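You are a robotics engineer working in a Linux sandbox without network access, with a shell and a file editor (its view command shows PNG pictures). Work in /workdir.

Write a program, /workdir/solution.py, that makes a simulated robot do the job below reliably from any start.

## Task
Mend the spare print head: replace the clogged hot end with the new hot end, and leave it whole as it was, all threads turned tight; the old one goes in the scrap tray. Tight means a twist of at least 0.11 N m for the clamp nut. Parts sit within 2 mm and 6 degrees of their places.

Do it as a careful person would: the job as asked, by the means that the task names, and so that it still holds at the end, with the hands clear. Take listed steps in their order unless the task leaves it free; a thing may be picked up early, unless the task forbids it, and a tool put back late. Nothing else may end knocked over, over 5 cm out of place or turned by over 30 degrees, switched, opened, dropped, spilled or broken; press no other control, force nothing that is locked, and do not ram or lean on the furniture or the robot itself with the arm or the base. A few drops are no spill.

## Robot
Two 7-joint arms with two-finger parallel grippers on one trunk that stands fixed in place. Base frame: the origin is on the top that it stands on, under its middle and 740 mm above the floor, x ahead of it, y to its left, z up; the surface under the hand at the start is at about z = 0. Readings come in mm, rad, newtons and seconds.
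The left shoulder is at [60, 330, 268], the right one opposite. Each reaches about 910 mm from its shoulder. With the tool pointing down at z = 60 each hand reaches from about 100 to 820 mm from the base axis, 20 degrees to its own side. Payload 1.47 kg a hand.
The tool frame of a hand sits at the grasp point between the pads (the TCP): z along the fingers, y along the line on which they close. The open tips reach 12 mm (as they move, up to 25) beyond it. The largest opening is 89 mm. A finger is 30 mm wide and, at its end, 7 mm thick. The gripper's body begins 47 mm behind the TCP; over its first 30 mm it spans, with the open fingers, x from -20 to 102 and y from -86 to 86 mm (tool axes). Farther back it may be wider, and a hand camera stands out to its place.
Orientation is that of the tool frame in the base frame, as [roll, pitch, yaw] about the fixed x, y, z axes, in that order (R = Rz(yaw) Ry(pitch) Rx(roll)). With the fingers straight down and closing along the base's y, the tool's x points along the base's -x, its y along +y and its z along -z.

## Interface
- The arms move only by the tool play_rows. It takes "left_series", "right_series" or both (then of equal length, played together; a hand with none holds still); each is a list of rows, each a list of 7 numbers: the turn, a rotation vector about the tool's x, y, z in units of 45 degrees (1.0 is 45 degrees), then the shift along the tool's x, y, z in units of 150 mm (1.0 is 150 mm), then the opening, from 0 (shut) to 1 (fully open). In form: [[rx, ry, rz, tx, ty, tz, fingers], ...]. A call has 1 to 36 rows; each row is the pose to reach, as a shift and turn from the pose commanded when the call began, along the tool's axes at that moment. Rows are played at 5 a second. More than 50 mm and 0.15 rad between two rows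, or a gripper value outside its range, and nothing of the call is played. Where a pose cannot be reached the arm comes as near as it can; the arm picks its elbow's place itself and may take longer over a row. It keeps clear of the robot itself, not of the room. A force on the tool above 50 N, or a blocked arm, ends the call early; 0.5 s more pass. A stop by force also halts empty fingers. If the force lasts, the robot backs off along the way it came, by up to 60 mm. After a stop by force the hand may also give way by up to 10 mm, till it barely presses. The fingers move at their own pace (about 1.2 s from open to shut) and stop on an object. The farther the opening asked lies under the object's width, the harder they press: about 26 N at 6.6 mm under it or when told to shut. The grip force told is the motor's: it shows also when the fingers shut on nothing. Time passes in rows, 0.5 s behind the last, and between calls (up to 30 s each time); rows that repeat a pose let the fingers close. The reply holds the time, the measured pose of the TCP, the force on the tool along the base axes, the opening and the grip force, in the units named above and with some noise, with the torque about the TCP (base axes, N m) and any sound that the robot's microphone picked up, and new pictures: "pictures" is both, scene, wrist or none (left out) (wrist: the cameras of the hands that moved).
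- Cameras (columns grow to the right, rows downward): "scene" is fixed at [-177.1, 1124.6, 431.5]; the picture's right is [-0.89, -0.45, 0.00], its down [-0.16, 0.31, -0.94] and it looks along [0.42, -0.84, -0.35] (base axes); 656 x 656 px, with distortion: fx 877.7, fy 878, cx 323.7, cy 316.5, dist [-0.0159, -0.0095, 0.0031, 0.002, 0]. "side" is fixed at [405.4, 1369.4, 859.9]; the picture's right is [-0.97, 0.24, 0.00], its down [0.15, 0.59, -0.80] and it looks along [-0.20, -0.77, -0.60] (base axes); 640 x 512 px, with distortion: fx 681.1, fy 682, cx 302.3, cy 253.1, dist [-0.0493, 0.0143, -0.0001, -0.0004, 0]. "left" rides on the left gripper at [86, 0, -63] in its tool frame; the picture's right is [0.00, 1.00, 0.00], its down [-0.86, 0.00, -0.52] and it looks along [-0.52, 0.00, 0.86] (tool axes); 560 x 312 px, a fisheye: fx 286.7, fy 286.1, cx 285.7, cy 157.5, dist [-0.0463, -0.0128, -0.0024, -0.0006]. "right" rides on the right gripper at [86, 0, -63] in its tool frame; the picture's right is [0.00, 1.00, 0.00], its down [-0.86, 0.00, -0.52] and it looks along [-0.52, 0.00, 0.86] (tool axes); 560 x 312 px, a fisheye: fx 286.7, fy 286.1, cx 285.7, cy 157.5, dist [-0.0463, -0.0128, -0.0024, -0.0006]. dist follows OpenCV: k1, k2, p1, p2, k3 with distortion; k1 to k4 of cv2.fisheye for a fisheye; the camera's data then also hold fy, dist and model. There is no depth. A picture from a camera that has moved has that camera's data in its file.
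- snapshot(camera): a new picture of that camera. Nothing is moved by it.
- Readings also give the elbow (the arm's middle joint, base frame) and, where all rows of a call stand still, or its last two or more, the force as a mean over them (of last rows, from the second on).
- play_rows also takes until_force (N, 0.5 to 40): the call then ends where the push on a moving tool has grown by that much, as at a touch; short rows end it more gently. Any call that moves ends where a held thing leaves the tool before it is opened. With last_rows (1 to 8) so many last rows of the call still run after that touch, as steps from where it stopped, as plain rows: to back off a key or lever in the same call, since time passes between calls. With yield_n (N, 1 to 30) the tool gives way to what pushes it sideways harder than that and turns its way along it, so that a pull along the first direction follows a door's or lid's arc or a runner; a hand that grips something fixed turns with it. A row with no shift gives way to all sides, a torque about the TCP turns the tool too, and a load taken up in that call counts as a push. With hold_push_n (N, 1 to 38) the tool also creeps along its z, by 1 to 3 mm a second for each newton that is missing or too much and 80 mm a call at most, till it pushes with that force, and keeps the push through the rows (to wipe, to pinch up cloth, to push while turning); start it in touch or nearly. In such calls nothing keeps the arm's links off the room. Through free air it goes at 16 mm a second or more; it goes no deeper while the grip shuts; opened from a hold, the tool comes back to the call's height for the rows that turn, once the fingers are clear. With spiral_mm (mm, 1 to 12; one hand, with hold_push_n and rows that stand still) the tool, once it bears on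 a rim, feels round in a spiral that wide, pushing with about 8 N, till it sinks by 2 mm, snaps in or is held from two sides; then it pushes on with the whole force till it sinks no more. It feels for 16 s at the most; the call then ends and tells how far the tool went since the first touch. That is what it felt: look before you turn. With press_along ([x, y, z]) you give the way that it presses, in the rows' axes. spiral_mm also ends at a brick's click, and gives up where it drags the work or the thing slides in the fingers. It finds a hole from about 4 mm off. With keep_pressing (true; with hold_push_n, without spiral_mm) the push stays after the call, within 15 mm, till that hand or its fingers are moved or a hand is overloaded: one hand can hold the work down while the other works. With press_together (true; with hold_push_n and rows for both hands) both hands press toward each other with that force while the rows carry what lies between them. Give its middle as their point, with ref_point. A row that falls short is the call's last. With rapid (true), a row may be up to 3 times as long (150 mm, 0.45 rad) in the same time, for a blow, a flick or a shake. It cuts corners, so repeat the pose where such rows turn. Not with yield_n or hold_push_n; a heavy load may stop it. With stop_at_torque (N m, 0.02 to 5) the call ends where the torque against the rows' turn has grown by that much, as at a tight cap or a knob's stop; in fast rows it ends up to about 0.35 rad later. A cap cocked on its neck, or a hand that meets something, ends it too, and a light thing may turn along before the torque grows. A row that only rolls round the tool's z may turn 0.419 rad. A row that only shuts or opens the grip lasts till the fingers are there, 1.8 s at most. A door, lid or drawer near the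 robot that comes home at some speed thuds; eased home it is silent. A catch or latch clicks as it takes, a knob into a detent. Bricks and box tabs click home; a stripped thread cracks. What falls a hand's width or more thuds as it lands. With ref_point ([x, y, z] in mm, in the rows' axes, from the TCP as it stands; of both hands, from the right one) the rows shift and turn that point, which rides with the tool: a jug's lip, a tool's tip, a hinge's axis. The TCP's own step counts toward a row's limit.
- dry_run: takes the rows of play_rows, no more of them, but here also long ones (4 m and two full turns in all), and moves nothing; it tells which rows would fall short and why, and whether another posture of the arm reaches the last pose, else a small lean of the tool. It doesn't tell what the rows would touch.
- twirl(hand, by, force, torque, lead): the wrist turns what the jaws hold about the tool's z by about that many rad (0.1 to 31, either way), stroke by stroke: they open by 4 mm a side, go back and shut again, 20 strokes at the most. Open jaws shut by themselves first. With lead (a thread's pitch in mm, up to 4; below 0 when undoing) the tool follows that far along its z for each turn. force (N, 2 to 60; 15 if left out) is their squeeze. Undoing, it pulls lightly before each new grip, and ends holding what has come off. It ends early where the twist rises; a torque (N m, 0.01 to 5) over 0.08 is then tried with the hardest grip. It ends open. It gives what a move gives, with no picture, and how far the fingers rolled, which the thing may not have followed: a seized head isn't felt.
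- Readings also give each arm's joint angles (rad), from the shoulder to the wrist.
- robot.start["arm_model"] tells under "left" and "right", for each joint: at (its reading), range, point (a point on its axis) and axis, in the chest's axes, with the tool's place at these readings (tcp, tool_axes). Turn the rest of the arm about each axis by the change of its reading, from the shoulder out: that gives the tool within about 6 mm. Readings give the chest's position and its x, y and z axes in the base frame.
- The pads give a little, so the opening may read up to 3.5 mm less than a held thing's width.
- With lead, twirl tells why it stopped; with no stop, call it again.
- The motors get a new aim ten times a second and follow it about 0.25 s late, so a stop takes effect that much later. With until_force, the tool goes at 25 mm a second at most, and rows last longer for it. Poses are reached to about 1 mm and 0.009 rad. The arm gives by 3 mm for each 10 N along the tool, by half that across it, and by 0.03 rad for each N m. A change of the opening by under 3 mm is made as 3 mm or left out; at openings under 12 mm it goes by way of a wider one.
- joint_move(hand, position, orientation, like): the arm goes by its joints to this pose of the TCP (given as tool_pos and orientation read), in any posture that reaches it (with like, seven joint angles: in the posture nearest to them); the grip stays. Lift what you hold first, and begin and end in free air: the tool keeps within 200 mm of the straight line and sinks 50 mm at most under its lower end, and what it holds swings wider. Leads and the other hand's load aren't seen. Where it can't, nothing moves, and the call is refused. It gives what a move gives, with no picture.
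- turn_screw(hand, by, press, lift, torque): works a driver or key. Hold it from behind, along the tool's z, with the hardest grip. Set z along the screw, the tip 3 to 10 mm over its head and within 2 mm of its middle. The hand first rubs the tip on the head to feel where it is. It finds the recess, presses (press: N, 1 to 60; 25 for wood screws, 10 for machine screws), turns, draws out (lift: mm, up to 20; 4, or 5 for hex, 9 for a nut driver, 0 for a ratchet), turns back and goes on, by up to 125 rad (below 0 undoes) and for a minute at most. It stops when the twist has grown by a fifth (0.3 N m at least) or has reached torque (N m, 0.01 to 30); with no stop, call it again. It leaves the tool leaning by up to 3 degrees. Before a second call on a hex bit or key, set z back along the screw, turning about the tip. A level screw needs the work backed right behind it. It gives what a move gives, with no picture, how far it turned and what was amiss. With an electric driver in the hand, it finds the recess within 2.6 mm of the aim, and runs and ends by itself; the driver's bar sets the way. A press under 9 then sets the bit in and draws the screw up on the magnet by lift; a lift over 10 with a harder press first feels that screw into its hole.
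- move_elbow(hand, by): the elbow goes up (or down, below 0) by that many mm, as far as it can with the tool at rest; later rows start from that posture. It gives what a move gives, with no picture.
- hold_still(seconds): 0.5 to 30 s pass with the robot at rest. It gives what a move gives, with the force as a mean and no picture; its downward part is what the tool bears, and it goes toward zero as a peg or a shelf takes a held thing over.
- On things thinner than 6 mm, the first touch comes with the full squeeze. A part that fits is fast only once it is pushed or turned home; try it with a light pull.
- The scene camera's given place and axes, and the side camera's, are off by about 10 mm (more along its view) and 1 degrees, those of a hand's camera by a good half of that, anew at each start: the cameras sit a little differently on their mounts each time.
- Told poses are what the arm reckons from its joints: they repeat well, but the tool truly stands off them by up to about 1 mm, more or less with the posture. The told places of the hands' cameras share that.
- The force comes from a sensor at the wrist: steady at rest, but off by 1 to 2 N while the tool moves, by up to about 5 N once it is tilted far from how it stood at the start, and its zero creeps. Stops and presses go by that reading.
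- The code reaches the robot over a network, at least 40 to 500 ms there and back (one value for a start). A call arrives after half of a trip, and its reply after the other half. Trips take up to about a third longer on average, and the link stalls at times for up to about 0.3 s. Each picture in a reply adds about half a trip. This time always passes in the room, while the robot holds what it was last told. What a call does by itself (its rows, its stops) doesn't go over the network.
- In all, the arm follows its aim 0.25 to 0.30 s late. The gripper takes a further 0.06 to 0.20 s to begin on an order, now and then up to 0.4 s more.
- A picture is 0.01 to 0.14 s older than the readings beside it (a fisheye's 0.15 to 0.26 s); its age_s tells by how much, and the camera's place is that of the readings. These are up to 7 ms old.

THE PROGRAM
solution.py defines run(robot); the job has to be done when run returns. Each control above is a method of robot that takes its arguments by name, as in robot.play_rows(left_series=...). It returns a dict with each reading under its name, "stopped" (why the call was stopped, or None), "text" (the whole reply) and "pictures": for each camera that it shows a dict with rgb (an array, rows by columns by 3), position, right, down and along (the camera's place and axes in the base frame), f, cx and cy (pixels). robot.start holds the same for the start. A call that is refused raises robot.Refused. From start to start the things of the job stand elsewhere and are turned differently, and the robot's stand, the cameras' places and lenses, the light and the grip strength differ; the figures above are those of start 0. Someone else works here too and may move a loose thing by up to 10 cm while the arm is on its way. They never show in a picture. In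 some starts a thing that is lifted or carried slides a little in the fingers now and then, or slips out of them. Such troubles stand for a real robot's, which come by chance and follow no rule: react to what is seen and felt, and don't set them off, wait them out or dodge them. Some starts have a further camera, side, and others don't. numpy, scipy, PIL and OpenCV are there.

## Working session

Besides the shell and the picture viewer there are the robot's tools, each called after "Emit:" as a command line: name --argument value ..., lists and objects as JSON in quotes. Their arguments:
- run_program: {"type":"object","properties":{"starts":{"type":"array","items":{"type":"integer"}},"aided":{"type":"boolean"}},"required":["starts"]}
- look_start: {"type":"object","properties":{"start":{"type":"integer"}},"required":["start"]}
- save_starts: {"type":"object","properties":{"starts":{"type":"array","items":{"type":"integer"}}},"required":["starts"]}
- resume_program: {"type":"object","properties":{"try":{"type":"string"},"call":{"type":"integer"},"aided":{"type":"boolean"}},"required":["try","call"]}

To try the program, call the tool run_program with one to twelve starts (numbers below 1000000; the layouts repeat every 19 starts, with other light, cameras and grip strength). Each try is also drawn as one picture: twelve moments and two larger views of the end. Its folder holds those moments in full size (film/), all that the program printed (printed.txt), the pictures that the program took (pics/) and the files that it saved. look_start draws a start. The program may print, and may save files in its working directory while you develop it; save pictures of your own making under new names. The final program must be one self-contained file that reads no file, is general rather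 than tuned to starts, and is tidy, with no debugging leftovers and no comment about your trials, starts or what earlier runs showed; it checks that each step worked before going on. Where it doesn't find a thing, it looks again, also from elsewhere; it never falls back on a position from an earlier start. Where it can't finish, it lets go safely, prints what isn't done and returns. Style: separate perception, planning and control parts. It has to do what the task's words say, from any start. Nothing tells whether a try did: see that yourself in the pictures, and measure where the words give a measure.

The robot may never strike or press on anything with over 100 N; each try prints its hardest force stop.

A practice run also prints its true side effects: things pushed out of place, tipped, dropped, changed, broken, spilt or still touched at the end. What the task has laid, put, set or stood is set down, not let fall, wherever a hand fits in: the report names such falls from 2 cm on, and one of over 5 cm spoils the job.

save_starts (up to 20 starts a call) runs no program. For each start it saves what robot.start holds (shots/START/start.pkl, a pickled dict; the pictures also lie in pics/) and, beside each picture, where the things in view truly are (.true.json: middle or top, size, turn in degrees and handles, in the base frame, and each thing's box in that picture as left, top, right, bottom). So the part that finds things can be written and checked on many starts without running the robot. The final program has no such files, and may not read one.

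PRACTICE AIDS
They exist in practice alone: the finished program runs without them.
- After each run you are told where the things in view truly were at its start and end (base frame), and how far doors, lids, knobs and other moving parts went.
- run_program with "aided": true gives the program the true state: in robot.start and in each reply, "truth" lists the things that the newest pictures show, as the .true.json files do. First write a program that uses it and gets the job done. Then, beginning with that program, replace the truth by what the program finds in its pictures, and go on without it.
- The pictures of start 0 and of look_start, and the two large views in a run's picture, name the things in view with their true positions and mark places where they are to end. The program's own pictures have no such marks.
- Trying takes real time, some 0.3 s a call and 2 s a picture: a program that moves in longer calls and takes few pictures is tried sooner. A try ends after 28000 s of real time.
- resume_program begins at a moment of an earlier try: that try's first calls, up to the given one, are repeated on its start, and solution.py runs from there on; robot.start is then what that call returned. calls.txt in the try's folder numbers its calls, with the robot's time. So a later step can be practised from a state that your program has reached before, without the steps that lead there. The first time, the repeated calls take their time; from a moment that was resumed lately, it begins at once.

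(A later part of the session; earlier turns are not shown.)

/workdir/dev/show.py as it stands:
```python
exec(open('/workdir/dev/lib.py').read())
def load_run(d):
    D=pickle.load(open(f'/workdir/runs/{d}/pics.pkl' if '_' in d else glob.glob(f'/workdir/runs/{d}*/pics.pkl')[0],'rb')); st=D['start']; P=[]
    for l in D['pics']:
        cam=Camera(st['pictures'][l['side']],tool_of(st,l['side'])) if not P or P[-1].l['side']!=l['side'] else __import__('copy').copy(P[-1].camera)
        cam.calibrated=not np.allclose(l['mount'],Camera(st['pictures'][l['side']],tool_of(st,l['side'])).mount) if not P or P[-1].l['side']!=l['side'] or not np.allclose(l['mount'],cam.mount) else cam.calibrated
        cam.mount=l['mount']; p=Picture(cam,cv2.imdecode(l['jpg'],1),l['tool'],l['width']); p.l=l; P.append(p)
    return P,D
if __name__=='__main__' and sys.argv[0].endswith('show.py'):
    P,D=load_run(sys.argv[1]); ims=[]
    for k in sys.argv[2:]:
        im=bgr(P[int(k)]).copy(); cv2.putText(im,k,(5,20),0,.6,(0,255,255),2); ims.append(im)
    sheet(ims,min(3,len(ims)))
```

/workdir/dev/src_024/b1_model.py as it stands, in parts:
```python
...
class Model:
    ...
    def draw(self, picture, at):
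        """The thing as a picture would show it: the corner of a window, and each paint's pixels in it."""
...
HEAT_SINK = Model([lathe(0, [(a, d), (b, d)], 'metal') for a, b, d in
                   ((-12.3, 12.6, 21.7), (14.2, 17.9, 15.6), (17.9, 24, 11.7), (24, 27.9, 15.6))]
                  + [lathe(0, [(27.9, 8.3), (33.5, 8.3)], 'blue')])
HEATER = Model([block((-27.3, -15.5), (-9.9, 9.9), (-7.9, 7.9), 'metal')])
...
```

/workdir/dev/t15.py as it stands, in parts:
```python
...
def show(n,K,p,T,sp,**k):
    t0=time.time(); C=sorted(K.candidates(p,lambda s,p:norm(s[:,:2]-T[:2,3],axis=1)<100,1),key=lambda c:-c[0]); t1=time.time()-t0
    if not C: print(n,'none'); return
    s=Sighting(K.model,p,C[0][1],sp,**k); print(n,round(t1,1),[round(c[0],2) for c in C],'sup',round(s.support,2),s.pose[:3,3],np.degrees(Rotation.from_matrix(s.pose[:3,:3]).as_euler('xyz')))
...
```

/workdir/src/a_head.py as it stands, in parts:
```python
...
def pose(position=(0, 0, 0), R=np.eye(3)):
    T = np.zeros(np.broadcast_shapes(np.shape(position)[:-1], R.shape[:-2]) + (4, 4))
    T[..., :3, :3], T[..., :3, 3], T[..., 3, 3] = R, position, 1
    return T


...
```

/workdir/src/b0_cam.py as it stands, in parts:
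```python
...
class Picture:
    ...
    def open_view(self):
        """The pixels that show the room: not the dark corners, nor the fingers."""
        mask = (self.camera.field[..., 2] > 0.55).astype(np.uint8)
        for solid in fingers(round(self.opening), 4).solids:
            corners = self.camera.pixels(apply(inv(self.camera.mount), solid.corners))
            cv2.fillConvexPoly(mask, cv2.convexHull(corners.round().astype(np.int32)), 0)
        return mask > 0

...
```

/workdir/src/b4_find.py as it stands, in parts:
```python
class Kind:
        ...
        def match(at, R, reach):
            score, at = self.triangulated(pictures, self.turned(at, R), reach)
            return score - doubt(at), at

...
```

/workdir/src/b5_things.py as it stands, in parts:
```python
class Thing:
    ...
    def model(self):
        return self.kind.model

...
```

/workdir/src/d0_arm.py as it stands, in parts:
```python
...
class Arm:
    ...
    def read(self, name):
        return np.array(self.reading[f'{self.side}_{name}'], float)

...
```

Emit:
run_program --starts '[133,134,138,141,143,146,149,140]' --aided true

```text
start 133: the program ran to its end; ended at 1504 s after 830 calls; force stops 0; side effects: none; picture: runs/028_start133/film.png
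truly, at the start (base frame, mm): new hot end middle [319.0, 323.0, 11.0], turned 154.0 degrees; fan shroud middle [228.0, 370.0, 50.0], turned -90.0 degrees; clamp nut middle [253.0, 356.0, 70.0], turned -90.0 degrees; clogged hot end middle [209.0, 370.0, 44.0], turned -90.0 degrees; scrap top [230.0, 570.0, 4.0], turned -87.0 degrees; ball bearing middle [290.0, -14.0, 16.0], turned -90.0 degrees; ball bearing middle [289.0, -48.0, 15.0], turned 0.0 degrees; ball bearing middle [289.0, -88.0, 15.0], turned 0.0 degrees; leaflet middle [497.0, 333.0, 133.0], turned -93.0 degrees; ball bearing middle [289.0, -128.0, 15.0], turned 0.0 degrees; axle pin middle [141.0, -30.0, 7.0], turned -170.0 degrees; axle pin middle [141.0, -90.0, 7.0], turned -175.0 degrees; scrap tray middle [230.0, 570.0, 13.0], turned -87.0 degrees; leaflet middle [479.0, -280.0, 133.0], turned -90.0 degrees
truly, at the end (base frame, mm): new hot end middle [210.0, 370.0, 44.0], turned -90.0 degrees; fan shroud middle [228.0, 370.0, 50.0], turned -90.0 degrees; clamp nut middle [253.0, 356.0, 70.0], turned 13.0 degrees; clogged hot end middle [230.0, 571.0, 15.0], turned 3.0 degrees; scrap top [230.0, 570.0, 4.0], turned -87.0 degrees; leaflet middle [497.0, 333.0, 133.0], turned -93.0 degrees; scrap tray middle [230.0, 570.0, 13.0], turned -87.0 degrees; leaflet middle [479.0, -280.0, 133.0], turned -90.0 degrees; ball bearing middle [290.0, -14.0, 16.0], turned -90.0 degrees
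calls 830 pics 118 real 1365 cpu 246 MB 349

start 134: the program ran to its end; ended at 1115 s after 594 calls; force stops 0; side effects: none; picture: runs/028_start134/film.png
truly, at the start (base frame, mm): new hot end middle [196.0, 146.0, 11.0], turned 154.0 degrees; fan shroud middle [228.0, 370.0, 50.0], turned -90.0 degrees; clamp nut middle [253.0, 356.0, 70.0], turned -90.0 degrees; clogged hot end middle [209.0, 370.0, 44.0], turned -90.0 degrees; scrap top [230.0, 570.0, 4.0], turned -87.0 degrees; ball bearing middle [290.0, -14.0, 16.0], turned -90.0 degrees; ball bearing middle [289.0, -48.0, 15.0], turned 0.0 degrees; leaflet middle [479.0, -280.0, 133.0], turned -90.0 degrees; ball bearing middle [289.0, -88.0, 15.0], turned 0.0 degrees; ball bearing middle [289.0, -128.0, 15.0], turned 0.0 degrees; scrap tray middle [230.0, 570.0, 13.0], turned -87.0 degrees
truly, at the end (base frame, mm): new hot end middle [210.0, 370.0, 44.0], turned -90.0 degrees; fan shroud middle [228.0, 370.0, 50.0], turned -90.0 degrees; clamp nut middle [253.0, 356.0, 70.0], turned 48.0 degrees; clogged hot end middle [230.0, 570.0, 15.0], turned 3.0 degrees; scrap top [230.0, 570.0, 4.0], turned -87.0 degrees; scrap tray middle [230.0, 570.0, 13.0], turned -87.0 degrees; leaflet middle [448.0, 431.0, 133.0], turned -101.0 degrees; leaflet middle [479.0, -280.0, 133.0], turned -90.0 degrees; platter middle [260.0, -480.0, 11.0], turned -90.0 degrees
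calls 594 pics 71 real 994 cpu 124 MB 362

start 138: the program ran to its end; ended at 1140 s after 564 calls; force stops 0; side effects: none; picture: runs/028_start138/film.png
truly, at the start (base frame, mm): new hot end middle [133.0, 208.0, 11.0], turned -176.0 degrees; fan shroud middle [228.0, 270.0, 50.0], turned -90.0 degrees; clamp nut middle [253.0, 256.0, 70.0], turned -90.0 degrees; clogged hot end middle [209.0, 270.0, 44.0], turned -90.0 degrees; scrap top [230.0, 470.0, 4.0], turned -87.0 degrees; leaflet middle [494.0, 332.0, 133.0], turned -94.0 degrees; scrap tray middle [230.0, 470.0, 13.0], turned -87.0 degrees; ball bearing middle [290.0, -114.0, 16.0], turned -90.0 degrees; ball bearing middle [289.0, -148.0, 15.0], turned 0.0 degrees; ball bearing middle [289.0, -188.0, 15.0], turned 0.0 degrees; ball bearing middle [289.0, -228.0, 15.0], turned 0.0 degrees; axle pin middle [141.0, -130.0, 7.0], turned -170.0 degrees
truly, at the end (base frame, mm): new hot end middle [209.0, 270.0, 44.0], turned -90.0 degrees; fan shroud middle [228.0, 270.0, 50.0], turned -90.0 degrees; clamp nut middle [253.0, 256.0, 70.0], turned 29.0 degrees; clogged hot end middle [231.0, 469.0, 15.0], turned 3.0 degrees; scrap top [230.0, 470.0, 4.0], turned -87.0 degrees; scrap tray middle [230.0, 470.0, 13.0], turned -87.0 degrees; leaflet middle [494.0, 332.0, 133.0], turned -94.0 degrees; platter middle [260.0, -580.0, 11.0], turned -90.0 degrees
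calls 564 pics 68 real 1023 cpu 124 MB 352

start 141: the program ran to its end; ended at 837 s after 466 calls; force stops 0; side effects: ph old was dropped, not set down; picture: runs/028_start141/film.png
truly, at the start (base frame, mm): new hot end middle [332.0, 197.0, 11.0], turned -133.0 degrees; fan shroud middle [228.0, 270.0, 50.0], turned -90.0 degrees; clamp nut middle [253.0, 256.0, 70.0], turned -90.0 degrees; clogged hot end middle [209.0, 270.0, 44.0], turned -90.0 degrees; scrap top [230.0, 470.0, 4.0], turned -87.0 degrees; leaflet middle [507.0, 354.0, 133.0], turned -88.0 degrees; ball bearing middle [290.0, -114.0, 16.0], turned -90.0 degrees; ball bearing middle [289.0, -148.0, 15.0], turned 0.0 degrees; scrap tray middle [230.0, 470.0, 13.0], turned -87.0 degrees; ball bearing middle [289.0, -188.0, 15.0], turned 0.0 degrees; ball bearing middle [289.0, -228.0, 15.0], turned 0.0 degrees; axle pin middle [141.0, -130.0, 7.0], turned -170.0 degrees
truly, at the end (base frame, mm): new hot end middle [332.0, 197.0, 11.0], turned -133.0 degrees; fan shroud middle [296.0, 75.0, 19.0], turned -135.0 degrees; clamp nut middle [320.0, 331.0, 11.0], turned 5.0 degrees; clogged hot end middle [170.0, 263.0, 11.0], turned 148.0 degrees; scrap top [230.0, 470.0, 4.0], turned -87.0 degrees; leaflet middle [507.0, 354.0, 133.0], turned -88.0 degrees; scrap tray middle [230.0, 470.0, 13.0], turned -87.0 degrees; ball bearing middle [290.0, -114.0, 16.0], turned -90.0 degrees; axle pin middle [141.0, -130.0, 7.0], turned -170.0 degrees; axle pin middle [141.0, -190.0, 7.0], turned -175.0 degrees; ball bearing middle [289.0, -148.0, 15.0], turned 0.0 degrees; axle pin middle [142.0, -250.0, 7.0], turned -180.0 degrees
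Stopped: the clogged hot end could not be gripped. Not done: put the clogged hot end in the scrap tray; put in the new hot end; put on the fan shroud; put on the clamp nut and tighten it.
calls 466 pics 64 real 724 cpu 103 MB 341

start 143: the program ran to its end; ended at 930 s after 529 calls; force stops 0; side effects: none; picture: runs/028_start143/film.png
truly, at the start (base frame, mm): new hot end middle [338.0, 214.0, 11.0], turned 96.0 degrees; fan shroud middle [228.0, 270.0, 50.0], turned -90.0 degrees; clamp nut middle [253.0, 256.0, 70.0], turned -90.0 degrees; clogged hot end middle [209.0, 270.0, 44.0], turned -90.0 degrees; scrap top [133.0, 184.0, 4.0], turned -102.0 degrees; leaflet middle [505.0, 291.0, 133.0], turned -89.0 degrees; ball bearing middle [290.0, -114.0, 16.0], turned -90.0 degrees; ball bearing middle [289.0, -148.0, 15.0], turned 0.0 degrees; ball bearing middle [289.0, -188.0, 15.0], turned 0.0 degrees; scrap tray middle [133.0, 184.0, 13.0], turned -102.0 degrees; ball bearing middle [289.0, -228.0, 15.0], turned 0.0 degrees; axle pin middle [141.0, -130.0, 7.0], turned -170.0 degrees; axle pin middle [141.0, -190.0, 7.0], turned -175.0 degrees
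truly, at the end (base frame, mm): new hot end middle [338.0, 214.0, 11.0], turned 96.0 degrees; fan shroud middle [277.0, 426.0, 19.0], turned -45.0 degrees; clamp nut middle [321.0, 351.0, 11.0], turned 1.0 degrees; clogged hot end middle [151.0, 163.0, 15.0], turned 137.0 degrees; scrap top [137.0, 183.0, 4.0], turned -102.0 degrees; scrap tray middle [137.0, 183.0, 13.0], turned -102.0 degrees; leaflet middle [505.0, 291.0, 133.0], turned -89.0 degrees; ball bearing middle [290.0, -114.0, 16.0], turned -90.0 degrees; axle pin middle [141.0, -130.0, 7.0], turned -170.0 degrees; ball bearing middle [289.0, -148.0, 15.0], turned 0.0 degrees; platter middle [260.0, -580.0, 11.0], turned -90.0 degrees; axle pin middle [141.0, -190.0, 7.0], turned -175.0 degrees; ball bearing middle [289.0, -188.0, 15.0], turned 0.0 degrees
Stopped: the clogged hot end could not be gripped. Not done: put the clogged hot end in the scrap tray; put in the new hot end; put on the fan shroud; put on the clamp nut and tighten it.
calls 529 pics 68 real 870 cpu 166 MB 352

start 146: the program ran to its end; ended at 1132 s after 702 calls; force stops 0; side effects: none; picture: runs/028_start146/film.png
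truly, at the start (base frame, mm): new hot end middle [274.0, 343.0, 11.0], turned 47.0 degrees; fan shroud middle [228.0, 270.0, 50.0], turned -90.0 degrees; clamp nut middle [253.0, 256.0, 70.0], turned -90.0 degrees; clogged hot end middle [209.0, 270.0, 44.0], turned -90.0 degrees; scrap top [230.0, 470.0, 4.0], turned -87.0 degrees; leaflet middle [467.0, 298.0, 133.0], turned -81.0 degrees; scrap tray middle [230.0, 470.0, 13.0], turned -87.0 degrees; ball bearing middle [290.0, -114.0, 16.0], turned -90.0 degrees; ball bearing middle [289.0, -148.0, 15.0], turned 0.0 degrees
truly, at the end (base frame, mm): new hot end middle [224.0, 469.0, 15.0], turned 3.0 degrees; fan shroud middle [316.0, 114.0, 19.0], turned -135.0 degrees; clamp nut middle [321.0, 210.0, 11.0], turned -47.0 degrees; clogged hot end middle [216.0, 365.0, 11.0], turned 150.0 degrees; scrap top [230.0, 470.0, 4.0], turned -87.0 degrees; leaflet middle [467.0, 298.0, 133.0], turned -81.0 degrees; scrap tray middle [230.0, 470.0, 13.0], turned -87.0 degrees; leaflet middle [479.0, -380.0, 133.0], turned -90.0 degrees; ball bearing middle [289.0, -148.0, 15.0], turned 0.0 degrees; axle pin middle [141.0, -130.0, 7.0], turned -170.0 degrees; ball bearing middle [289.0, -188.0, 15.0], turned 0.0 degrees; platter middle [260.0, -580.0, 11.0], turned -90.0 degrees
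Stopped: the new hot end lies where it cannot be gripped. Not done: put in the new hot end; put on the fan shroud; put on the clamp nut and tighten it.
calls 702 pics 101 real 1039 cpu 199 MB 355

start 149: the program ran to its end; ended at 771 s after 458 calls; force stops 0; side effects: none; picture: runs/028_start149/film.png
truly, at the start (base frame, mm): new hot end middle [286.0, 204.0, 11.0], turned -33.0 degrees; fan shroud middle [228.0, 320.0, 50.0], turned -90.0 degrees; clamp nut middle [253.0, 306.0, 70.0], turned -90.0 degrees; clogged hot end middle [209.0, 320.0, 44.0], turned -90.0 degrees; scrap top [230.0, 520.0, 4.0], turned -87.0 degrees; ball bearing middle [290.0, -64.0, 16.0], turned -90.0 degrees; ball bearing middle [289.0, -98.0, 15.0], turned 0.0 degrees; ball bearing middle [289.0, -138.0, 15.0], turned 0.0 degrees; scrap tray middle [230.0, 520.0, 13.0], turned -87.0 degrees; ball bearing middle [289.0, -178.0, 15.0], turned 0.0 degrees; leaflet middle [500.0, 389.0, 133.0], turned -92.0 degrees; axle pin middle [141.0, -80.0, 7.0], turned -170.0 degrees; axle pin middle [141.0, -140.0, 7.0], turned -175.0 degrees
truly, at the end (base frame, mm): new hot end middle [286.0, 204.0, 11.0], turned -33.0 degrees; fan shroud middle [335.0, 411.0, 19.0], turned -90.0 degrees; clamp nut middle [321.0, 330.0, 11.0], turned 36.0 degrees; clogged hot end middle [149.0, 339.0, 11.0], turned 155.0 degrees; scrap top [230.0, 520.0, 4.0], turned -87.0 degrees; leaflet middle [500.0, 389.0, 133.0], turned -92.0 degrees; scrap tray middle [230.0, 520.0, 13.0], turned -87.0 degrees; leaflet middle [479.0, -330.0, 133.0], turned -90.0 degrees; ball bearing middle [290.0, -64.0, 16.0], turned -90.0 degrees; platter middle [260.0, -530.0, 11.0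], turned -90.0 degrees
Stopped: the clogged hot end lies where it cannot be gripped. Not done: put the clogged hot end in the scrap tray; put in the new hot end; put on the fan shroud; put on the clamp nut and tighten it.
calls 458 pics 38 real 719 cpu 130 MB 351

start 140: the program ran to its end; ended at 1153 s after 726 calls; force stops 0; side effects: none; picture: runs/028_start140/film.png
truly, at the start (base frame, mm): new hot end middle [40.0, 95.0, 11.0], turned 95.0 degrees; fan shroud middle [122.0, 80.0, 50.0], turned 90.0 degrees; clamp nut middle [97.0, 94.0, 70.0], turned 90.0 degrees; clogged hot end middle [141.0, 80.0, 44.0], turned 90.0 degrees; scrap top [120.0, -120.0, 4.0], turned 93.0 degrees; axle pin middle [209.0, 540.0, 7.0], turned 5.0 degrees; axle pin middle [209.0, 480.0, 7.0], turned 10.0 degrees; axle pin middle [209.0, 600.0, 7.0], turned 0.0 degrees
truly, at the end (base frame, mm): new hot end middle [40.0, 95.0, 11.0], turned 95.0 degrees; fan shroud middle [234.0, 4.0, 19.0], turned 109.0 degrees; clamp nut middle [220.0, 110.0, 11.0], turned -177.0 degrees; clogged hot end middle [119.0, -121.0, 15.0], turned 3.0 degrees; scrap top [120.0, -120.0, 4.0], turned 93.0 degrees; scrap tray middle [120.0, -120.0, 13.0], turned 93.0 degrees; leaflet middle [-159.0, 147.0, 133.0], turned 91.0 degrees
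Stopped: the new hot end lies where it cannot be gripped. Not done: put in the new hot end; put on the fan shroud; put on the clamp nut and tighten it.
calls 726 pics 105 real 1102 cpu 234 MB 318
```

```bash
cd /workdir; for s in 146 141 143; do echo == $s; sed -n '/DROP/,$p' runs/028_start$s/log.txt | grep -v "travel\|^ *#.* p[0-9]* \[" | cut -c1-200 | sed 's/\[\[,([^)]*)\]\]//; s/(229.[^)]*)//' | head -48; done
```

```text
== 146
  DROP clogged hot end from 94
 search clogged_end -> None 
  confirm clogged_end [(317.20 284.24 10.80 | 0.0 0.0 132.1),(214.92 366.29 10.80 | 0.0 0.0 60.0),(213.24 364.75 10.80 | 0.0 0.0 -128.6)] -> True 
   study clogged_end -> True 
    study [pic27,pic28,pic29]    -> True (317.43 282.93 10.80 | 0.0 0.0 129.5) up 1 seat 0 score 0.60
 pick clogged_end !! Slipped('practice')
  reach_for clogged_end -> [(0.00 -0.11 0.95 | 6.9 0.0 0.0),(0.00 0.00 19.50 | 180.0 0.0 0.0)] 
  home_in clogged_end (0.00 -2.45 20.31 | -173.1 0.0 0.0) -> True 
   spot pic30  -> S (317.15 282.89 10.80 | 0.0 0.0 130.0) sup 0.49
   #240 t438 p4 {'until': 8}[319.5, 284.4, 65.8] yaw 130 w 34.4 F [-0.2, 0.4, 0.0] Mz 0.02 q [1.2, 0.5, -1.4, 2.5, -2.3, -0.9, -1.7]  err [0.5, -0.1, -0.3]
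   spot pic31  -> S (317.71 282.83 10.80 | 0.0 0.0 130.6) sup 0.55
   #243 t441 p2 {'until': 8}[319.0, 284.3, 43.0] yaw 130 w 34.4 F [-0.3, 0.2, -0.1] Mz 0.01 q [1.1, 0.6, -1.3, 2.5, -2.3, -0.8, -1.7]  err [-0.6, -0.1, -0.1]
   #244 t444 p9 {'until': 5}[319.7, 284.2, 30.7] yaw 131 w 34.4 F [-0.3, -0.1, -0.2] Mz 0.01 q [1.1, 0.6, -1.2, 2.5, -2.2, -0.8, -1.8]  err [0.1, -0.2, -0.4]
  shut_on clogged_end -> True 
  #246 t448 p8 {'until': 15}[319.9, 283.8, 51.2] yaw 131 w 21.6 F [-0.5, 0.0, -0.6] Mz 0.00 q [1.1, 0.6, -1.3, 2.5, -2.3, -0.8, -1.7]  err [0.3, -0.6, 0.1]
  carry_over clogged_end [36] [scrap_tray] -> (228.57 469.85 14.80 | 0.0 0.0 -86.7) 
  DROP clogged hot end from 80
 search clogged_end -> None 
  confirm clogged_end [(225.17 469.84 10.80 | 0.0 0.0 -84.3),(216.24 364.56 10.80 | 0.0 0.0 60.0),(215.29 363.59 10.80 | 0.0 0.0 -128.6)] -> True 
   study clogged_end -> True 
    study [pic33,pic34,pic35]    -> True (224.26 467.20 16.23 | 82.9 2.7 -84.3) up 0 seat 0 score 0.53
 pick clogged_end -> None 
  reach_for clogged_end -> [(0.00 0.00 0.00 | 0.0 0.0 0.0),(0.00 11.83 8.18 | -180.0 -80.0 -90.0)] 
  home_in clogged_end (0.00 11.83 8.18 | -180.0 -80.0 -90.0) -> True 
   #278 t499 p5 {'until': 8}[217.2, 465.8, 64.1] yaw -175 w 80.4 F [-0.4, 0.0, -0.2] Mz 0.01 q [1.1, 0.3, -2.1, 2.7, -2.5, -0.6, -1.4]  err [-0.5, -0.2, 0.1]
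   #279 t501 p2 {'until': 8}[217.3, 465.8, 40.7] yaw -175 w 80.4 F [-0.2, 0.0, -0.2] Mz 0.01 q [0.9, 0.2, -1.9, 2.8, -2.6, -0.5, -1.3]  err [-0.4, -0.2, -0.3]
   #280 t503 p10 {'until': 5}[217.1, 465.9, 28.6] yaw -175 w 80.4 F [-0.3, 0.1, -0.1] Mz 0.01 q [0.8, 0.2, -1.7, 2.8, -2.6, -0.4, -1.3]  err [-0.6, -0.1, -0.4]
  shut_on clogged_end -> True 
  #282 t507 p8 {'until': 15}[217.4, 466.0, 49.1] yaw -175 w 67.2 F [-0.1, 0.2, -0.8] Mz 0.01 q [1.0, 0.3, -2.0, 2.7, -2.6, -0.5, -1.3]  err [-0.3, 0.0, 0.1]
 park clogged_end -> True 
  carry_over clogged_end [720] -> (87.65 102.35 12.42 | 40.0 0.0 -45.0) 
  set_down clogged_end (87.65 102.35 12.42 | 40.0 0.0 -45.0) 45 -> True 
   lower (90.34 105.04 26.29 | -180.0 -40.0 -135.0) 9 4 -> 4.31 
    #289 t524 p6 {'until': 6}[90.4, 105.1, 35.3] yaw -135 w 66.9 F [-0.2, 0.2, -0.7] Mz 0.03 q [2.7, -0.6, -2.3, 2.8, -2.5, -0.3, 0.5]  err [0.1, 0.1, 0.0]
    #290 t527 p23 {'until': 3.5}[90.3, 105.2, 30.6] yaw -135 w 66.9 F [0.1, 0.0, 0.2] Mz 0.02 q [2.7, -0.6, -2.3, 2.8, -2.5, -0.3, 0.5] stopped in row 11 (left hand): force err [-0.0, 0.2, 8.3]
  search clogged_end -> None 
   confirm clogged_end [(80.64 96.66 10.80 | 0.0 0.0 -42.1),(216.90 374.16 10.80 | 0.0 0.0 -128.6),(-25.06 335.94 10.80 | 0.0 0.0 -125.7)] -> True 
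    study clogged_end -> True 
     study [pic37,pic38,pic39]    -> True (80.04 96.54 10.80 | 0.0 0.0 -44.4) up 1 seat 0 score 0.64
 pick clogged_end -> None 
  reach_for clogged_end -> [(0.00 0.11 0.95 | -6.9 0.0 0.0),(0.00 0.00 19.50 | 180.0 0.0 0.0)] 
  home_in clogged_end (0.00 2.45 20.31 | 173.1 0.0 0.0) -> True 
   spot pic40  -> S (79.98 97.03 10.80 | 0.0 0.0 -43.3) sup 0.47
   #332 t590 p4 {'until': 8}[81.9, 98.3, 66.4] yaw -43 w 34.4 F [-0.3, 0.3, -0.1] Mz 0.02 q [-0.3, -0.5, 1.3, 2.7, -2.1, -0.8, 2.6]  err [0.2, -0.5, 0.3]
   spot pic41  -> S (79.84 96.87 10.80 | 0.0 0.0 -44.1) sup 0.47
   #335 t593 p2 {'until': 8}[81.7, 98.8, 43.0] yaw -44 w 34.4 F [-0.3, 0.3, -0.2] Mz 0.02 q [-0.4, -0.5, 1.5, 2.8, -2.1, -0.7, 2.5]  err [0.2, 0.2, -0.1]
   #336 t595 p9 {'until': 5}[82.0, 98.6, 31.2] yaw -44 w 34.4 F [-0.3, 0.3, -0.3] Mz 0.02 q [-0.5, -0.4, 1.6, 2.8, -2.1, -0.6, 2.5]  err [0.5, -0.0, 0.1]
  shut_on clogged_end -> True 
== 141
  DROP clogged hot end from 127
 search clogged_end -> None 
  confirm clogged_end [(169.47 263.67 10.80 | 0.0 0.0 -117.1),(225.87 330.89 10.80 | 0.0 0.0 174.3),(240.13 209.75 10.80 | 0.0 0.0 0.0)] -> True 
   study clogged_end -> True 
    study [pic27,pic28,pic29] (230.24 270.09 0.00 | 0.0 0.0 0.3)   -> True (170.09 263.60 10.80 | 0.0 0.0 -120.3) up 1 seat 0 score 0.65
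 pick clogged_end !! OutOfReach('the clogged hot end lies where it cannot be gripped')
  reach_for clogged_end !! OutOfReach('the clogged hot end lies where it cannot be gripped')
 change_hands  -> None 
  calibrate print_head !! Trouble('the print head is not seen well')
   spot pic30  -> None (230.24 270.09 0.00 | 0.0 0.0 0.3) sup 0.59
   spot pic31  -> None (230.24 270.09 0.00 | 0.0 0.0 0.3) sup 0.59
   spot pic32  -> S (235.25 277.55 0.00 | 0.0 0.0 -0.1) sup 0.76
   spot pic33  -> None (235.25 277.55 0.00 | 0.0 0.0 -0.1) sup 0.76
   spot pic34  -> None (235.25 277.55 0.00 | 0.0 0.0 -0.1) sup 0.76
   spot pic35  -> None (235.25 277.55 0.00 | 0.0 0.0 -0.1) sup 0.76
   spot pic36  -> S (236.11 271.93 0.00 | 0.0 0.0 0.1) sup 0.85
   spot pic37  -> None (236.11 271.93 0.00 | 0.0 0.0 0.1) sup 0.85
   spot pic38  -> None (236.11 271.93 0.00 | 0.0 0.0 0.1) sup 0.85
   spot pic39  -> S (230.44 279.63 0.00 | 0.0 0.0 0.0) sup 0.81
   spot pic40  -> None (230.44 279.63 0.00 | 0.0 0.0 0.0) sup 0.81
   spot pic41  -> None (230.44 279.63 0.00 | 0.0 0.0 0.0) sup 0.81
  calibrate scrap_tray -> None (77.77 -1.59 -56.22 | -31.6 -0.2 89.5)
    #323 joint_move REFUSED it found no way there; nothing moved
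    #328 joint_move REFUSED it found no way there; nothing moved
   spot pic42  -> S (231.38 477.64 0.00 | 0.0 0.0 92.6) sup 0.94
   spot pic43  -> S (231.14 477.18 0.00 | 0.0 0.0 92.8) sup 0.98
   spot pic44  -> S (228.50 477.71 0.00 | 0.0 0.0 92.6) sup 1.00
   spot pic45  -> S (231.72 479.58 0.00 | 0.0 0.0 92.8) sup 1.00
   spot pic46  -> S (230.84 477.38 0.00 | 0.0 0.0 92.4) sup 0.94
   spot pic47  -> S (231.52 477.99 0.00 | 0.0 0.0 92.6) sup 0.94
 pick clogged_end !! OutOfReach('the clogged hot end lies where it cannot be gripped')
  reach_for clogged_end !! OutOfReach('the clogged hot end lies where it cannot be gripped')
 change_hands  -> None 
 pick clogged_end !! OutOfReach('the clogged hot end lies where it cannot be gripped')
  reach_for clogged_end !! OutOfReach('the clogged hot end lies where it cannot be gripped')
 change_hands  -> None 
 pick clogged_end !! Trouble('the clogged hot end could not be gripped')
  reach_for clogged_end -> [(0.00 0.00 0.00 | 0.0 0.0 0.0),(12.63 0.00 19.83 | 180.0 -10.0 180.0)] 
  home_in clogged_end (12.63 0.00 19.83 | 180.0 -10.0 180.0) -> False 
   spot pic48  -> S (169.27 263.27 10.80 | 0.0 0.0 -121.6) sup 0.65
   #379 t710 p4 {'until': 8}[163.3, 252.4, 124.3] yaw 59 w 33.6 F [-0.4, 0.3, -0.2] Mz -0.02 q [0.4, 1.2, 1.5, 1.8, -1.4, 1.4, 1.1] right hand out of reach, approached as far as the arm can: row 1 (ro
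  reach_for clogged_end -> [(0.00 0.00 0.00 | 0.0 0.0 0.0),(12.63 0.00 19.83 | 180.0 -10.0 180.0)] 
  home_in clogged_end (12.63 0.00 19.83 | 180.0 -10.0 180.0) -> False 
   spot pic49  -> S (168.34 263.51 10.80 | 0.0 0.0 -119.4) sup 0.64
   #384 t716 p4 {'until': 8}[162.8, 252.4, 126.4] yaw 59 w 33.6 F [-0.7, 0.4, -0.2] Mz -0.02 q [0.4, 1.1, 1.5, 1.8, -1.3, 1.3, 1.1] right hand out of reach, approached as far as the arm can: row 1 (ro
  reach_for clogged_end -> [(0.00 0.00 0.00 | 0.0 0.0 0.0),(12.63 0.00 19.83 | 180.0 -10.0 180.0)] 
  home_in clogged_end (12.63 0.00 19.83 | 180.0 -10.0 180.0) -> False 
   spot pic50  -> S (169.39 263.39 10.80 | 0.0 0.0 -121.1) sup 0.62
== 143
  DROP clogged hot end from 146
 search clogged_end -> None 
  confirm clogged_end [(215.54 463.34 10.80 | 0.0 0.0 -39.3),(237.14 331.37 10.80 | 0.0 0.0 0.0),(238.02 210.47 10.80 | 0.0 0.0 0.0)] -> True 
   study clogged_end -> True 
    study [pic27,pic28,pic29]    -> True (219.52 456.70 10.80 | 0.0 0.0 -38.9) up 1 seat 0 score 0.54
 pick clogged_end !! Slipped('practice')
  reach_for clogged_end -> [(0.00 0.00 0.00 | 0.0 0.0 0.0),(0.00 0.00 19.50 | 180.0 0.0 0.0)] 
  home_in clogged_end (0.00 0.00 19.50 | 180.0 0.0 0.0) -> True 
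   spot pic30  -> S (219.22 456.33 10.80 | 0.0 0.0 -36.7) sup 0.63
   #238 t453 p4 {'until': 8}[219.5, 455.7, 65.0] yaw -37 w 33.7 F [0.5, 1.1, -0.2] Mz 0.00 q [0.7, -0.2, -1.2, 2.7, 2.7, -0.6, 2.4]  err [0.3, -0.6, -0.3]
   spot pic31  -> S (219.31 457.06 10.80 | 0.0 0.0 -38.5) sup 0.43
   #241 t456 p2 {'until': 8}[219.5, 457.0, 42.0] yaw -39 w 33.7 F [0.3, 0.6, -0.4] Mz -0.01 q [1.0, -0.2, -1.5, 2.7, 2.7, -0.5, 2.3]  err [0.2, -0.1, -0.3]
   #242 t459 p9 {'until': 5}[218.9, 456.9, 30.2] yaw -39 w 33.7 F [0.3, 0.6, -0.5] Mz 0.00 q [1.2, -0.2, -1.7, 2.7, 2.6, -0.5, 2.4]  err [-0.4, -0.2, -0.1]
  shut_on clogged_end -> True 
  #244 t462 p8 {'until': 15}[219.2, 457.2, 50.0] yaw -39 w 21.6 F [-0.1, 0.8, -0.6] Mz -0.01 q [0.9, -0.3, -1.4, 2.7, 2.7, -0.5, 2.4]  err [-0.1, 0.1, -0.3]
  carry_over clogged_end [36] [scrap_tray] -> (131.88 184.35 14.80 | 0.0 0.0 -132.5) 
  DROP clogged hot end from 80
 search clogged_end -> None 
  confirm clogged_end [(150.23 166.63 10.80 | 0.0 0.0 -135.0),(238.90 256.64 10.80 | 0.0 0.0 -6.4),(222.05 271.91 10.80 | 0.0 0.0 65.7)] -> True 
   study clogged_end -> True 
    study [pic33,pic34,pic35]    -> True (148.15 165.35 14.95 | -103.1 -1.8 -133.5) up 0 seat 0 score 0.59
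 pick clogged_end !! Trouble('the clogged hot end could not be gripped')
  reach_for clogged_end -> [(0.00 0.00 0.00 | 105.0 0.0 0.0),(0.00 -9.00 13.07 | 180.0 0.0 90.0)] 
  home_in clogged_end (0.00 -10.30 -12.08 | 0.0 -75.0 -90.0) -> False 
   #278 t519 p5 {'until': 8}[142.0, 172.0, 62.8] yaw -44 w 80.4 F [0.1, 0.9, -0.2] Mz 0.00 q [2.4, -0.5, -1.0, 2.8, 2.5, -0.6, -1.9]  err [0.4, -0.1, 0.1]
   #279 t521 p2 {'until': 8}[141.8, 171.6, 40.5] yaw -44 w 80.4 F [-0.6, 1.2, 2.0] Mz 0.01 q [2.5, -0.4, -1.1, 2.9, 2.4, -0.5, -1.9]  err [0.2, -0.5, 0.8]
   #280 t522 p9 {'until': 5}[142.2, 172.3, 39.9] yaw -44 w 80.8 F [-0.8, 1.3, 2.8] Mz 0.03 q [2.5, -0.4, -1.1, 2.9, 2.4, -0.5, -1.9] stopped in row 3 (left hand): force err [0.6, 0.2, 12.2]
  search clogged_end -> None 
   confirm clogged_end [(145.48 167.25 10.80 | 0.0 0.0 -129.3),(221.51 206.53 10.80 | 0.0 0.0 180.0),(31.77 285.65 10.80 | 0.0 0.0 143.6)] -> True 
    study clogged_end -> True 
     study [pic37,pic38,pic39]    -> True (147.60 164.97 15.39 | 11.8 -0.0 -133.6) up 0 seat 0 score 0.60
  reach_for clogged_end -> [(0.00 0.00 0.00 | 0.0 0.0 0.0),(0.00 -6.59 14.44 | 180.0 10.0 90.0)] 
  home_in clogged_end (0.00 -6.59 14.44 | 180.0 10.0 90.0) -> False 
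   #310 t572 p5 {'until': 8}[141.5, 171.6, 63.3] yaw -44 w 80.4 F [0.2, 0.7, -0.4] Mz -0.01 q [2.4, -0.5, -1.0, 2.8, 2.4, -0.7, -1.8]  err [0.7, 0.1, 0.1]
   #311 t574 p2 {'until': 8}[141.0, 171.7, 40.4] yaw -44 w 80.4 F [0.3, 0.7, -0.4] Mz 0.00 q [2.5, -0.4, -1.2, 2.9, 2.4, -0.5, -1.8]  err [0.2, 0.2, 0.2]
   #312 t576 p9 {'until': 5}[141.3, 171.6, 39.1] yaw -44 w 80.8 F [-0.8, 1.1, 2.8] Mz 0.02 q [2.6, -0.3, -1.2, 2.9, 2.4, -0.5, -1.8] stopped in row 4 (left hand): force err [0.5, 0.1, 10.9]
  search clogged_end -> None 
   confirm clogged_end [(146.70 166.74 10.80 | 0.0 0.0 -135.0),(235.92 206.42 10.80 | 0.0 0.0 -5.7),(31.69 286.06 10.80 | 0.0 0.0 143.6)] -> True 
    study clogged_end -> True 
     study [pic41,pic42,pic43]    -> True (147.99 165.17 15.43 | 88.2 -0.1 -133.4) up 0 seat 0 score 0.53
  reach_for clogged_end -> [(0.00 0.00 0.00 | 0.0 0.0 0.0),(0.00 11.31 11.13 | -180.0 80.0 90.0)] 
  home_in clogged_end (0.00 11.31 11.13 | -180.0 80.0 90.0) -> False 
   #342 t625 p5 {'until': 8}[140.1, 172.7, 62.0] yaw -44 w 80.4 F [0.1, 0.5, -0.4] Mz -0.01 q [1.7, -0.3, -0.3, 2.9, 2.7, -0.5, -2.1]  err [-0.1, 0.1, -0.1]
   #343 t627 p2 {'until': 8}[140.0, 172.7, 39.0] yaw -44 w 80.4 F [0.3, 0.5, -0.4] Mz -0.01 q [1.7, -0.2, -0.3, 2.9, 2.7, -0.4, -2.1]  err [-0.2, 0.1, -0.1]
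   #344 t628 p9 {'until': 5}[140.2, 172.5, 36.4] yaw -44 w 80.4 F [0.5, 0.4, -0.4] Mz -0.02 q [1.7, -0.2, -0.3, 2.9, 2.7, -0.3, -2.1] stopped in row 5 (left hand): force err [0.0, -0.1, 9.3]
  search clogged_end -> None 
   confirm clogged_end [(146.93 165.64 10.80 | 0.0 0.0 -137.9),(222.00 207.49 10.80 | 0.0 0.0 174.3),(30.57 286.23 10.80 | 0.0 0.0 140.7)] -> True 
    study clogged_end -> True 
```

```bash
cd /workdir; for f in runs/02[678]_start*/log.txt; do grep -A40 "slipped out" $f | grep "slipped out\|study \[.*True" | head -3 | sed 's/\[\[,([^)]*)\]\]//' | cut -c1-180 | sed "s|^|${f:5:12} |"; done
```

```text
026_start101  pick new_end !! Slipped('the new hot end slipped out of the fingers')
026_start101     study [pic30,pic31,pic32] (112.58 -70.84 0.00 | 0.0 0.0 44.6)   -> True (272.04 -389.04 10.80 | 0.0 0.0 -0.5) up 1 seat 0 score 0.70
026_start103  pick clogged_end !! Slipped('the clogged hot end slipped out of the fingers')
026_start103     study [pic27,pic28,pic29] (229.83 269.93 0.00 | 0.0 -0.0 0.2)   -> True (209.43 269.85 44.00 | 0.0 -0.0 0.2) up 0 seat 1 score 0.61
026_start110  pick clogged_end !! Slipped('the clogged hot end slipped out of the fingers')
026_start110     study [pic27,pic28,pic29] (120.09 79.81 -0.00 | -0.0 0.0 -179.9)   -> True (140.49 79.84 44.00 | -0.0 0.0 -179.9) up 0 seat 1 score 0.63
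026_start110  park fan_shroud !! Slipped('the fan shroud slipped out of the fingers')
027_start116  pick clogged_end !! Slipped('the clogged hot end slipped out of the fingers')
027_start116     study [pic54,pic55,pic56] (112.77 -141.17 0.00 | 0.0 0.0 44.7)   -> True (98.26 -155.51 44.00 | 0.0 0.0 44.7) up 0 seat 1 score 0.52
027_start123  pick clogged_end !! Slipped('the clogged hot end slipped out of the fingers')
027_start123     study [pic39,pic40,pic41] (229.87 170.15 0.00 | 0.0 0.0 0.1)   -> True (209.47 170.12 44.00 | 0.0 0.0 0.1) up 0 seat 1 score 0.60
028_start133  pick clogged_end !! Slipped('the clogged hot end slipped out of the fingers')
028_start133     study [pic81,pic82,pic83] (229.42 369.52 -0.00 | 0.0 0.0 -0.2)   -> True (60.82 643.67 10.80 | 0.0 0.0 91.7) up 1 seat 0 score 0.60
028_start140  pick clogged_end !! Slipped('the clogged hot end slipped out of the fingers')
028_start146  scrap clogged_end !! Slipped('the clogged hot end slipped out of the fingers')
028_start146   carry_over clogged_end [36] [scrap_tray] !! Slipped('the clogged hot end slipped out of the fingers')
028_start146    travel [36] [scrap_tray] !! Slipped('the clogged hot end slipped out of the fingers')
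```

```bash
cd /workdir; sed -n 45,117p src/b0_cam.py; cat src/b3_map.py | sed -n 1,107p
```

```text
    sums = cv2.GaussianBlur(np.dstack([layers * weight, weight]), (0, 0), radius)
    return sums[..., :-1] / (sums[..., -1:] + 1e-6)


class Picture:
    """A hand camera's picture, with the tool's pose and the opening when it was taken."""

    def __init__(self, camera, rgb, tool, opening):
        self.camera, self.tool, self.opening = camera, tool, opening
        self.rgb = np.asarray(rgb, np.float32)

    @property
    def eye(self):
        return self.tool @ self.camera.mount

    def pixels(self, points):
        return self.camera.pixels(apply(inv(self.eye), points))

    def on_level(self, pixels, height):
        """Where the rays of these pixels meet a level plane."""
        rays = self.camera.rays(np.asarray(pixels, float)) @ self.eye[:3, :3].T
        return self.eye[:3, 3] + rays * (height - self.eye[2, 3]) / np.minimum(rays[..., 2:], -0.05)

    def sample(self, layer, points):
        """A layer's values where an array of points (rows, columns, 3) appears; 0 outside the picture."""
        return cv2.remap(layer.astype(np.float32), self.pixels(points).astype(np.float32), None, cv2.INTER_LINEAR)

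    def open_view(self):
        """The pixels that show the room: not the dark corners, nor the fingers."""
        mask = (self.camera.field[..., 2] > 0.55).astype(np.uint8)
        for solid in fingers(round(self.opening), 4).solids:
            corners = self.camera.pixels(apply(inv(self.camera.mount), solid.corners))
            cv2.fillConvexPoly(mask, cv2.convexHull(corners.round().astype(np.int32)), 0)
        return mask > 0

    def bench(self):
        """The pixels of bare bench top: smooth ones with the colour of the bluest large region, in sun or shade."""
        level = np.log(cv2.GaussianBlur(self.rgb, (0, 0), 1.3) + 8)
        slope = np.hypot(cv2.Sobel(level, cv2.CV_32F, 1, 0), cv2.Sobel(level, cv2.CV_32F, 0, 1)).max(2) / 8
        smooth = self.open_view & (slope < max(0.028, 3.2 * np.percentile(slope[self.open_view], 25)))
        red, green, blue = np.moveaxis(local_mean(level, smooth, 3.5), -1, 0)
        blueness, greenness, light = blue - red, 2 * green - red - blue, (red + green + blue) / 3
        smooth &= (light > np.log(20)) & (light < np.log(205))
        large = [region for region in regions(smooth, 3000) if abs(blueness[region].mean() - 0.3) < 0.3]
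        if not large:
            return np.zeros(smooth.shape, bool)
        best = max(large, key=lambda region: blueness[region].mean())
        alike = (smooth & (abs(blueness - np.percentile(blueness[best], 70)) < 0.14)
                 & (abs(greenness - np.median(greenness[best])) < 0.045) & (abs(light - light[best].mean()) < 1))
        return functools.reduce(np.logical_or, regions(alike, 120), np.zeros(smooth.shape, bool))

    def paints(self):
        """How much each pixel looks like each paint, from -1 to 1, judged against the bench nearby."""
        level = np.log(cv2.GaussianBlur(self.rgb, (0, 0), 0.8) + 8)
        weight = self.bench.astype(np.float32)[..., None]
        usual = np.median(level[self.bench], axis=0) if self.bench.any() else np.log([72, 88, 98])
        nearby = cv2.GaussianBlur(np.dstack([level * weight, weight])[::4, ::4], (0, 0), 5)
        nearby = (nearby[..., :3] + 0.01 * usual) / (nearby[..., 3:] + 0.01)
        red, green, blue = np.moveaxis(level - cv2.resize(nearby, level.shape[1::-1]), -1, 0)
        warm, light = red - blue, (red + green + blue) / 3
        paints = {
            'blue': (-warm - 0.4) / 0.2,
            'red': (red - green - 0.55 - 1.5 * np.maximum(green - blue - 0.2, 0)) / 0.2,
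            'black': np.minimum((-light - 0.45) / 0.25, (0.6 - abs(warm - 0.2)) / 0.2),
            'metal': np.minimum.reduce([(warm - 0.11) / 0.07, (0.9 - warm) / 0.2, (light + 0.5) / 0.2,
                                        (red - green + 0.05) / 0.05]),
        }
        return {name: (np.clip(layer, -1, 1) * self.open_view).astype(np.float32) for name, layer in paints.items()}


class BenchMap:
    """What a set of pictures shows of the bench top, on a grid."""
    CELL = 4.0
    CORNER = np.array([-500.0, -950.0])

    def __init__(self, robot_spheres):
        rows, columns = np.indices((350, 475))
        self.cells = np.dstack([self.CORNER[0] + self.CELL * rows, self.CORNER[1] + self.CELL * columns, 0 * rows])
        self.bare = np.zeros(rows.shape, bool)
        self.pictures = []      # the first ones, in which things are sought
        ring = np.array([(np.cos(a), np.sin(a)) for a in compass(8)])
        self.robot = (robot_spheres[:, None, :2] + robot_spheres[:, None, 3:] * ring).reshape(-1, 2)

    def add(self, picture):
        self.pictures = [*self.pictures, picture][:20]
        near = norm(self.cells[..., :2] - picture.eye[:2, 3], axis=-1) < 1.5 * picture.eye[2, 3]
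        self.bare |= near & (picture.sample(picture.bench, self.cells) > 0.9)

    def count_as_bare(self, box):
        self.bare |= beside(box, self.cells) < 15

    def seen_bare(self, points):
        i, j = np.clip((points[:, :2] - self.CORNER) / self.CELL, 0, np.subtract(self.bare.shape, 1)).astype(int).T
        return self.bare[i, j]

    def top(self):
        """Points of the bench top, without stray patches."""
        labels, _ = ndimage.label(ndimage.binary_opening(self.bare, iterations=3))
        area = np.bincount(labels.ravel())
        area[0] = 0
        return self.cells[area[labels] * self.CELL ** 2 > 12000][:, :2]

    def extent(self):
        """Which cells belong to the bench, bare or not."""
        corners = ((self.top() - self.CORNER) / self.CELL).astype(np.int32)[:, ::-1].copy()
        return cv2.fillConvexPoly(np.zeros(self.bare.shape, np.uint8), cv2.convexHull(corners), 1) > 0

    def outline(self):
        """Half planes round the bench and the robot as it stood: a room has no wall in there."""
        return ConvexHull(np.vstack([self.robot, self.top()])).equations

    def blind_patches(self, known):
        """The middles and radii of wide patches of the bench that are neither seen bare nor near a known box."""
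        unseen = self.extent() & ~self.bare
        for box in known:
            unseen &= beside(box, self.cells) > 20
        depth, patches = ndimage.distance_transform_edt(unseen) * self.CELL, []
        while depth.max() > 40:
            patches.append((self.cells.reshape(-1, 3)[depth.argmax()], depth.max()))
            depth[norm(self.cells - patches[-1][0], axis=-1) < 1.2 * depth.max()] = 0
        return patches

    def leaflets(self):
        """The poses of the standing leaflets: paper inside their foot and sides, and the bench seen past them."""
        heights = np.arange(0, 211, 30)
        clear, paper = np.zeros((2, len(heights)) + self.bare.shape, np.float32)
        for picture, (k, height) in itertools.product(self.pictures, enumerate(heights)):
            bench, metal = np.moveaxis(picture.sample(np.dstack([picture.bench, picture.paints['metal']]),
                                                      self.cells + (0, 0, height)), -1, 0)
            clear[k], paper[k] = np.maximum(clear[k], bench), paper[k] + metal
        clear, solid = (ndimage.gaussian_filter(layer, (0, 1, 1)) for layer in (clear, (1 - clear) * (paper > 0)))
        depths, levels = heights * np.tan(np.radians(30)), np.arange(len(heights))
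        foot, extent = np.linspace(-195, 195, 14), self.extent()[None]

        def score(places):
            def at(layer, level, depth, along):
                c, s = np.cos(places[:, 2:]), np.sin(places[:, 2:])
                i = (places[:, :1] + c * depth - s * along - self.CORNER[0]) / self.CELL
                j = (places[:, 1:2] + s * depth + c * along - self.CORNER[1]) / self.CELL
                return layer[level, np.clip(i + 0.5, 0, layer.shape[1] - 1).astype(int),
                             np.clip(j + 0.5, 0, layer.shape[2] - 1).astype(int)]

            front = (at(clear, 0, -11, foot) * at(solid, 0, 7, foot)).mean(1)
            sides = [(at(clear, levels, depths + 4, 222 * s) * at(solid, levels, depths + 4, 202 * s)).mean(1) for s in (1, -1)]
            gaps = sum(at(clear, k, depth, foot).mean(1) for k, depth in ((0, 20), (0, 90), (0, 170), (3, 60), (6, 112)))
            return np.sqrt(front * (sides[0] + sides[1])) * at(extent, 0, 45, foot).any(1) - 0.6 * gaps

        starts = self.cells[(solid[0] > 0.1) & (ndimage.maximum_filter(clear[0], 25) > 0.5)][::3, :2]
        places = np.vstack([np.c_[starts, np.full(len(starts), yaw)] for yaw in np.arange(120) * np.pi / 60])
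        scores, found = np.concatenate([score(part) for part in np.array_split(places, 60)]), []
        steps = np.array(list(itertools.product(np.arange(-10, 11, 2), np.arange(-10, 11, 2), np.arange(-4, 5) * 0.008)))
        for _ in range(25):
            if not len(places) or scores.max() < 0.2:
                break
            best = places[scores.argmax()]
            weights = np.exp(40 * score(best + steps))
            x, y, yaw = best + weights @ steps / weights.sum()
            leaflet = self.traced(flat(x, y, 0, yaw), max(0.6, 1.12 - scores.max()))
            if leaflet is None:
                others = (norm(places[:, :2] - best[:2], axis=1) > 35) | (abs(wrap(places[:, 2] - best[2])) > 0.2)
            else:
                found.append(leaflet)
                middles = places[:, :2] + 95 * np.c_[np.cos(places[:, 2]), np.sin(places[:, 2])]
                others = (abs(apply(inv(leaflet), np.c_[middles, 0 * scores])[:, :2] - (95, 0)) > (190, 330)).any(1)
            places, scores = places[others], scores[others]
        return found

    def traced(self, guess, support):
        """A leaflet's pose from the outline of its face, if two pictures give it this much support."""
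        sightings = [Sighting(LEAFLET_FACE, picture, guess, (8, 8, 8, 0.02, 0.02, 0.02), (10, 8, 6, 4, 3, 2))
                     for picture in self.pictures]
        sightings = sorted((s for s in sightings if s.count > 40), key=lambda s: -s.support)
        if sum(s.support for s in sightings[:2]) < 2 * support:
            return None
        return fuse([s for s in sightings if s.support > 0.6], guess, (8, 8, 1e-3, 1e-5, 1e-5, 0.03))
```

```bash
cd /workdir; cat > dev/soot.py <<'E'
exec(open('/workdir/dev/show.py').read().split("if __name__")[0])
def soot(p,at):
    def level(model):
        corner,masks=model.draw(p,at); r,c=np.nonzero(cv2.erode(masks['metal'].astype(np.uint8),np.ones((3,3))))
        r,c=r+corner[1],c+corner[0]; ok=(r>=0)&(c>=0)&(r<312)&(c<560); r,c=r[ok],c[ok]; ok=p.open_view[r,c]
        if ok.sum()<20: return None
        return np.log(np.median(p.rgb[r[ok],c[ok]],0)+8)
    a,b=level(HEATER),level(HEAT_SINK)
    if a is None or b is None: return None
    d=a-b; return d.mean(),d[0]-d[2]
import re
out={'clogged':[],'new':[]}
for d in sorted(os.listdir('runs')):
    if d[:3] not in ('026','027','028') or d=='028_start146': continue
    P,D=load_run(d); part=None
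    for l in open(f'runs/{d}/log.txt'):
        m=re.match(r' *(shift_part|search|study|home_in|glance) (\w+?)_',l)
        if m: part=m[2]
        m=re.match(r' *study \[(.*?)\].*True \((.*?)\| (.*?)\) up . seat (.)',l) or re.match(r' *spot (pic\d+) .*-> S \((.*?)\| (.*?)\) sup (.)',l)
        if m and part in out:
            at=pose(list(map(float,m[2].split())),Rotation.from_euler('xyz',list(map(float,m[3].split())),degrees=True).as_matrix())
            if at[2,3]<5: continue
            v=[x for x in (soot(P[int(k[3:])],at) for k in m[1].split(',')) if x]
            if v: out[part].append((*np.mean(v,0),d[4:],m[1]))
for k,v in out.items():
    a=np.array([x[:2] for x in v]); print(k,len(a),'light',np.percentile(a[:,0],[0,5,50,95,100]),'warm',np.percentile(a[:,1],[0,5,50,95,100]),'comb',np.percentile(2*a[:,1]-a[:,0],[0,5,50,95,100]))
    s=sorted(v,key=lambda x:2*x[1]-x[0]); print([(round(x[0],2),round(x[1],2),*x[2:]) for x in (s[:4] if k=='clogged' else s[-4:])])
E
python3 dev/soot.py
```

```text
clogged 77 light [-1.03 -0.96 -0.76 -0.32  0.09] warm [0.01 0.11 0.36 0.5  0.74] comb [0.27 0.6  1.47 1.95 2.26]
[(np.float32(-0.25), np.float32(0.01), 'start133', 'pic91'), (np.float32(-0.43), np.float32(0.04), 'start133', 'pic69'), (np.float32(-0.29), np.float32(0.12), 'start108', 'pic34'), (np.float32(-0.4), np.float32(0.06), 'start133', 'pic79')]
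new 105 light [-0.24 -0.04  0.18  0.48  0.71] warm [0.   0.04 0.1  0.22 1.2 ] comb [-0.47 -0.29  0.05  0.31  2.58]
[(np.float32(-0.22), np.float32(0.07), 'start120', 'pic30,pic31,pic32'), (np.float32(-0.1), np.float32(0.29), 'start104', 'pic35'), (np.float32(-0.01), np.float32(1.17), 'start140', 'pic13'), (np.float32(-0.18), np.float32(1.2), 'start121', 'pic13')]
```

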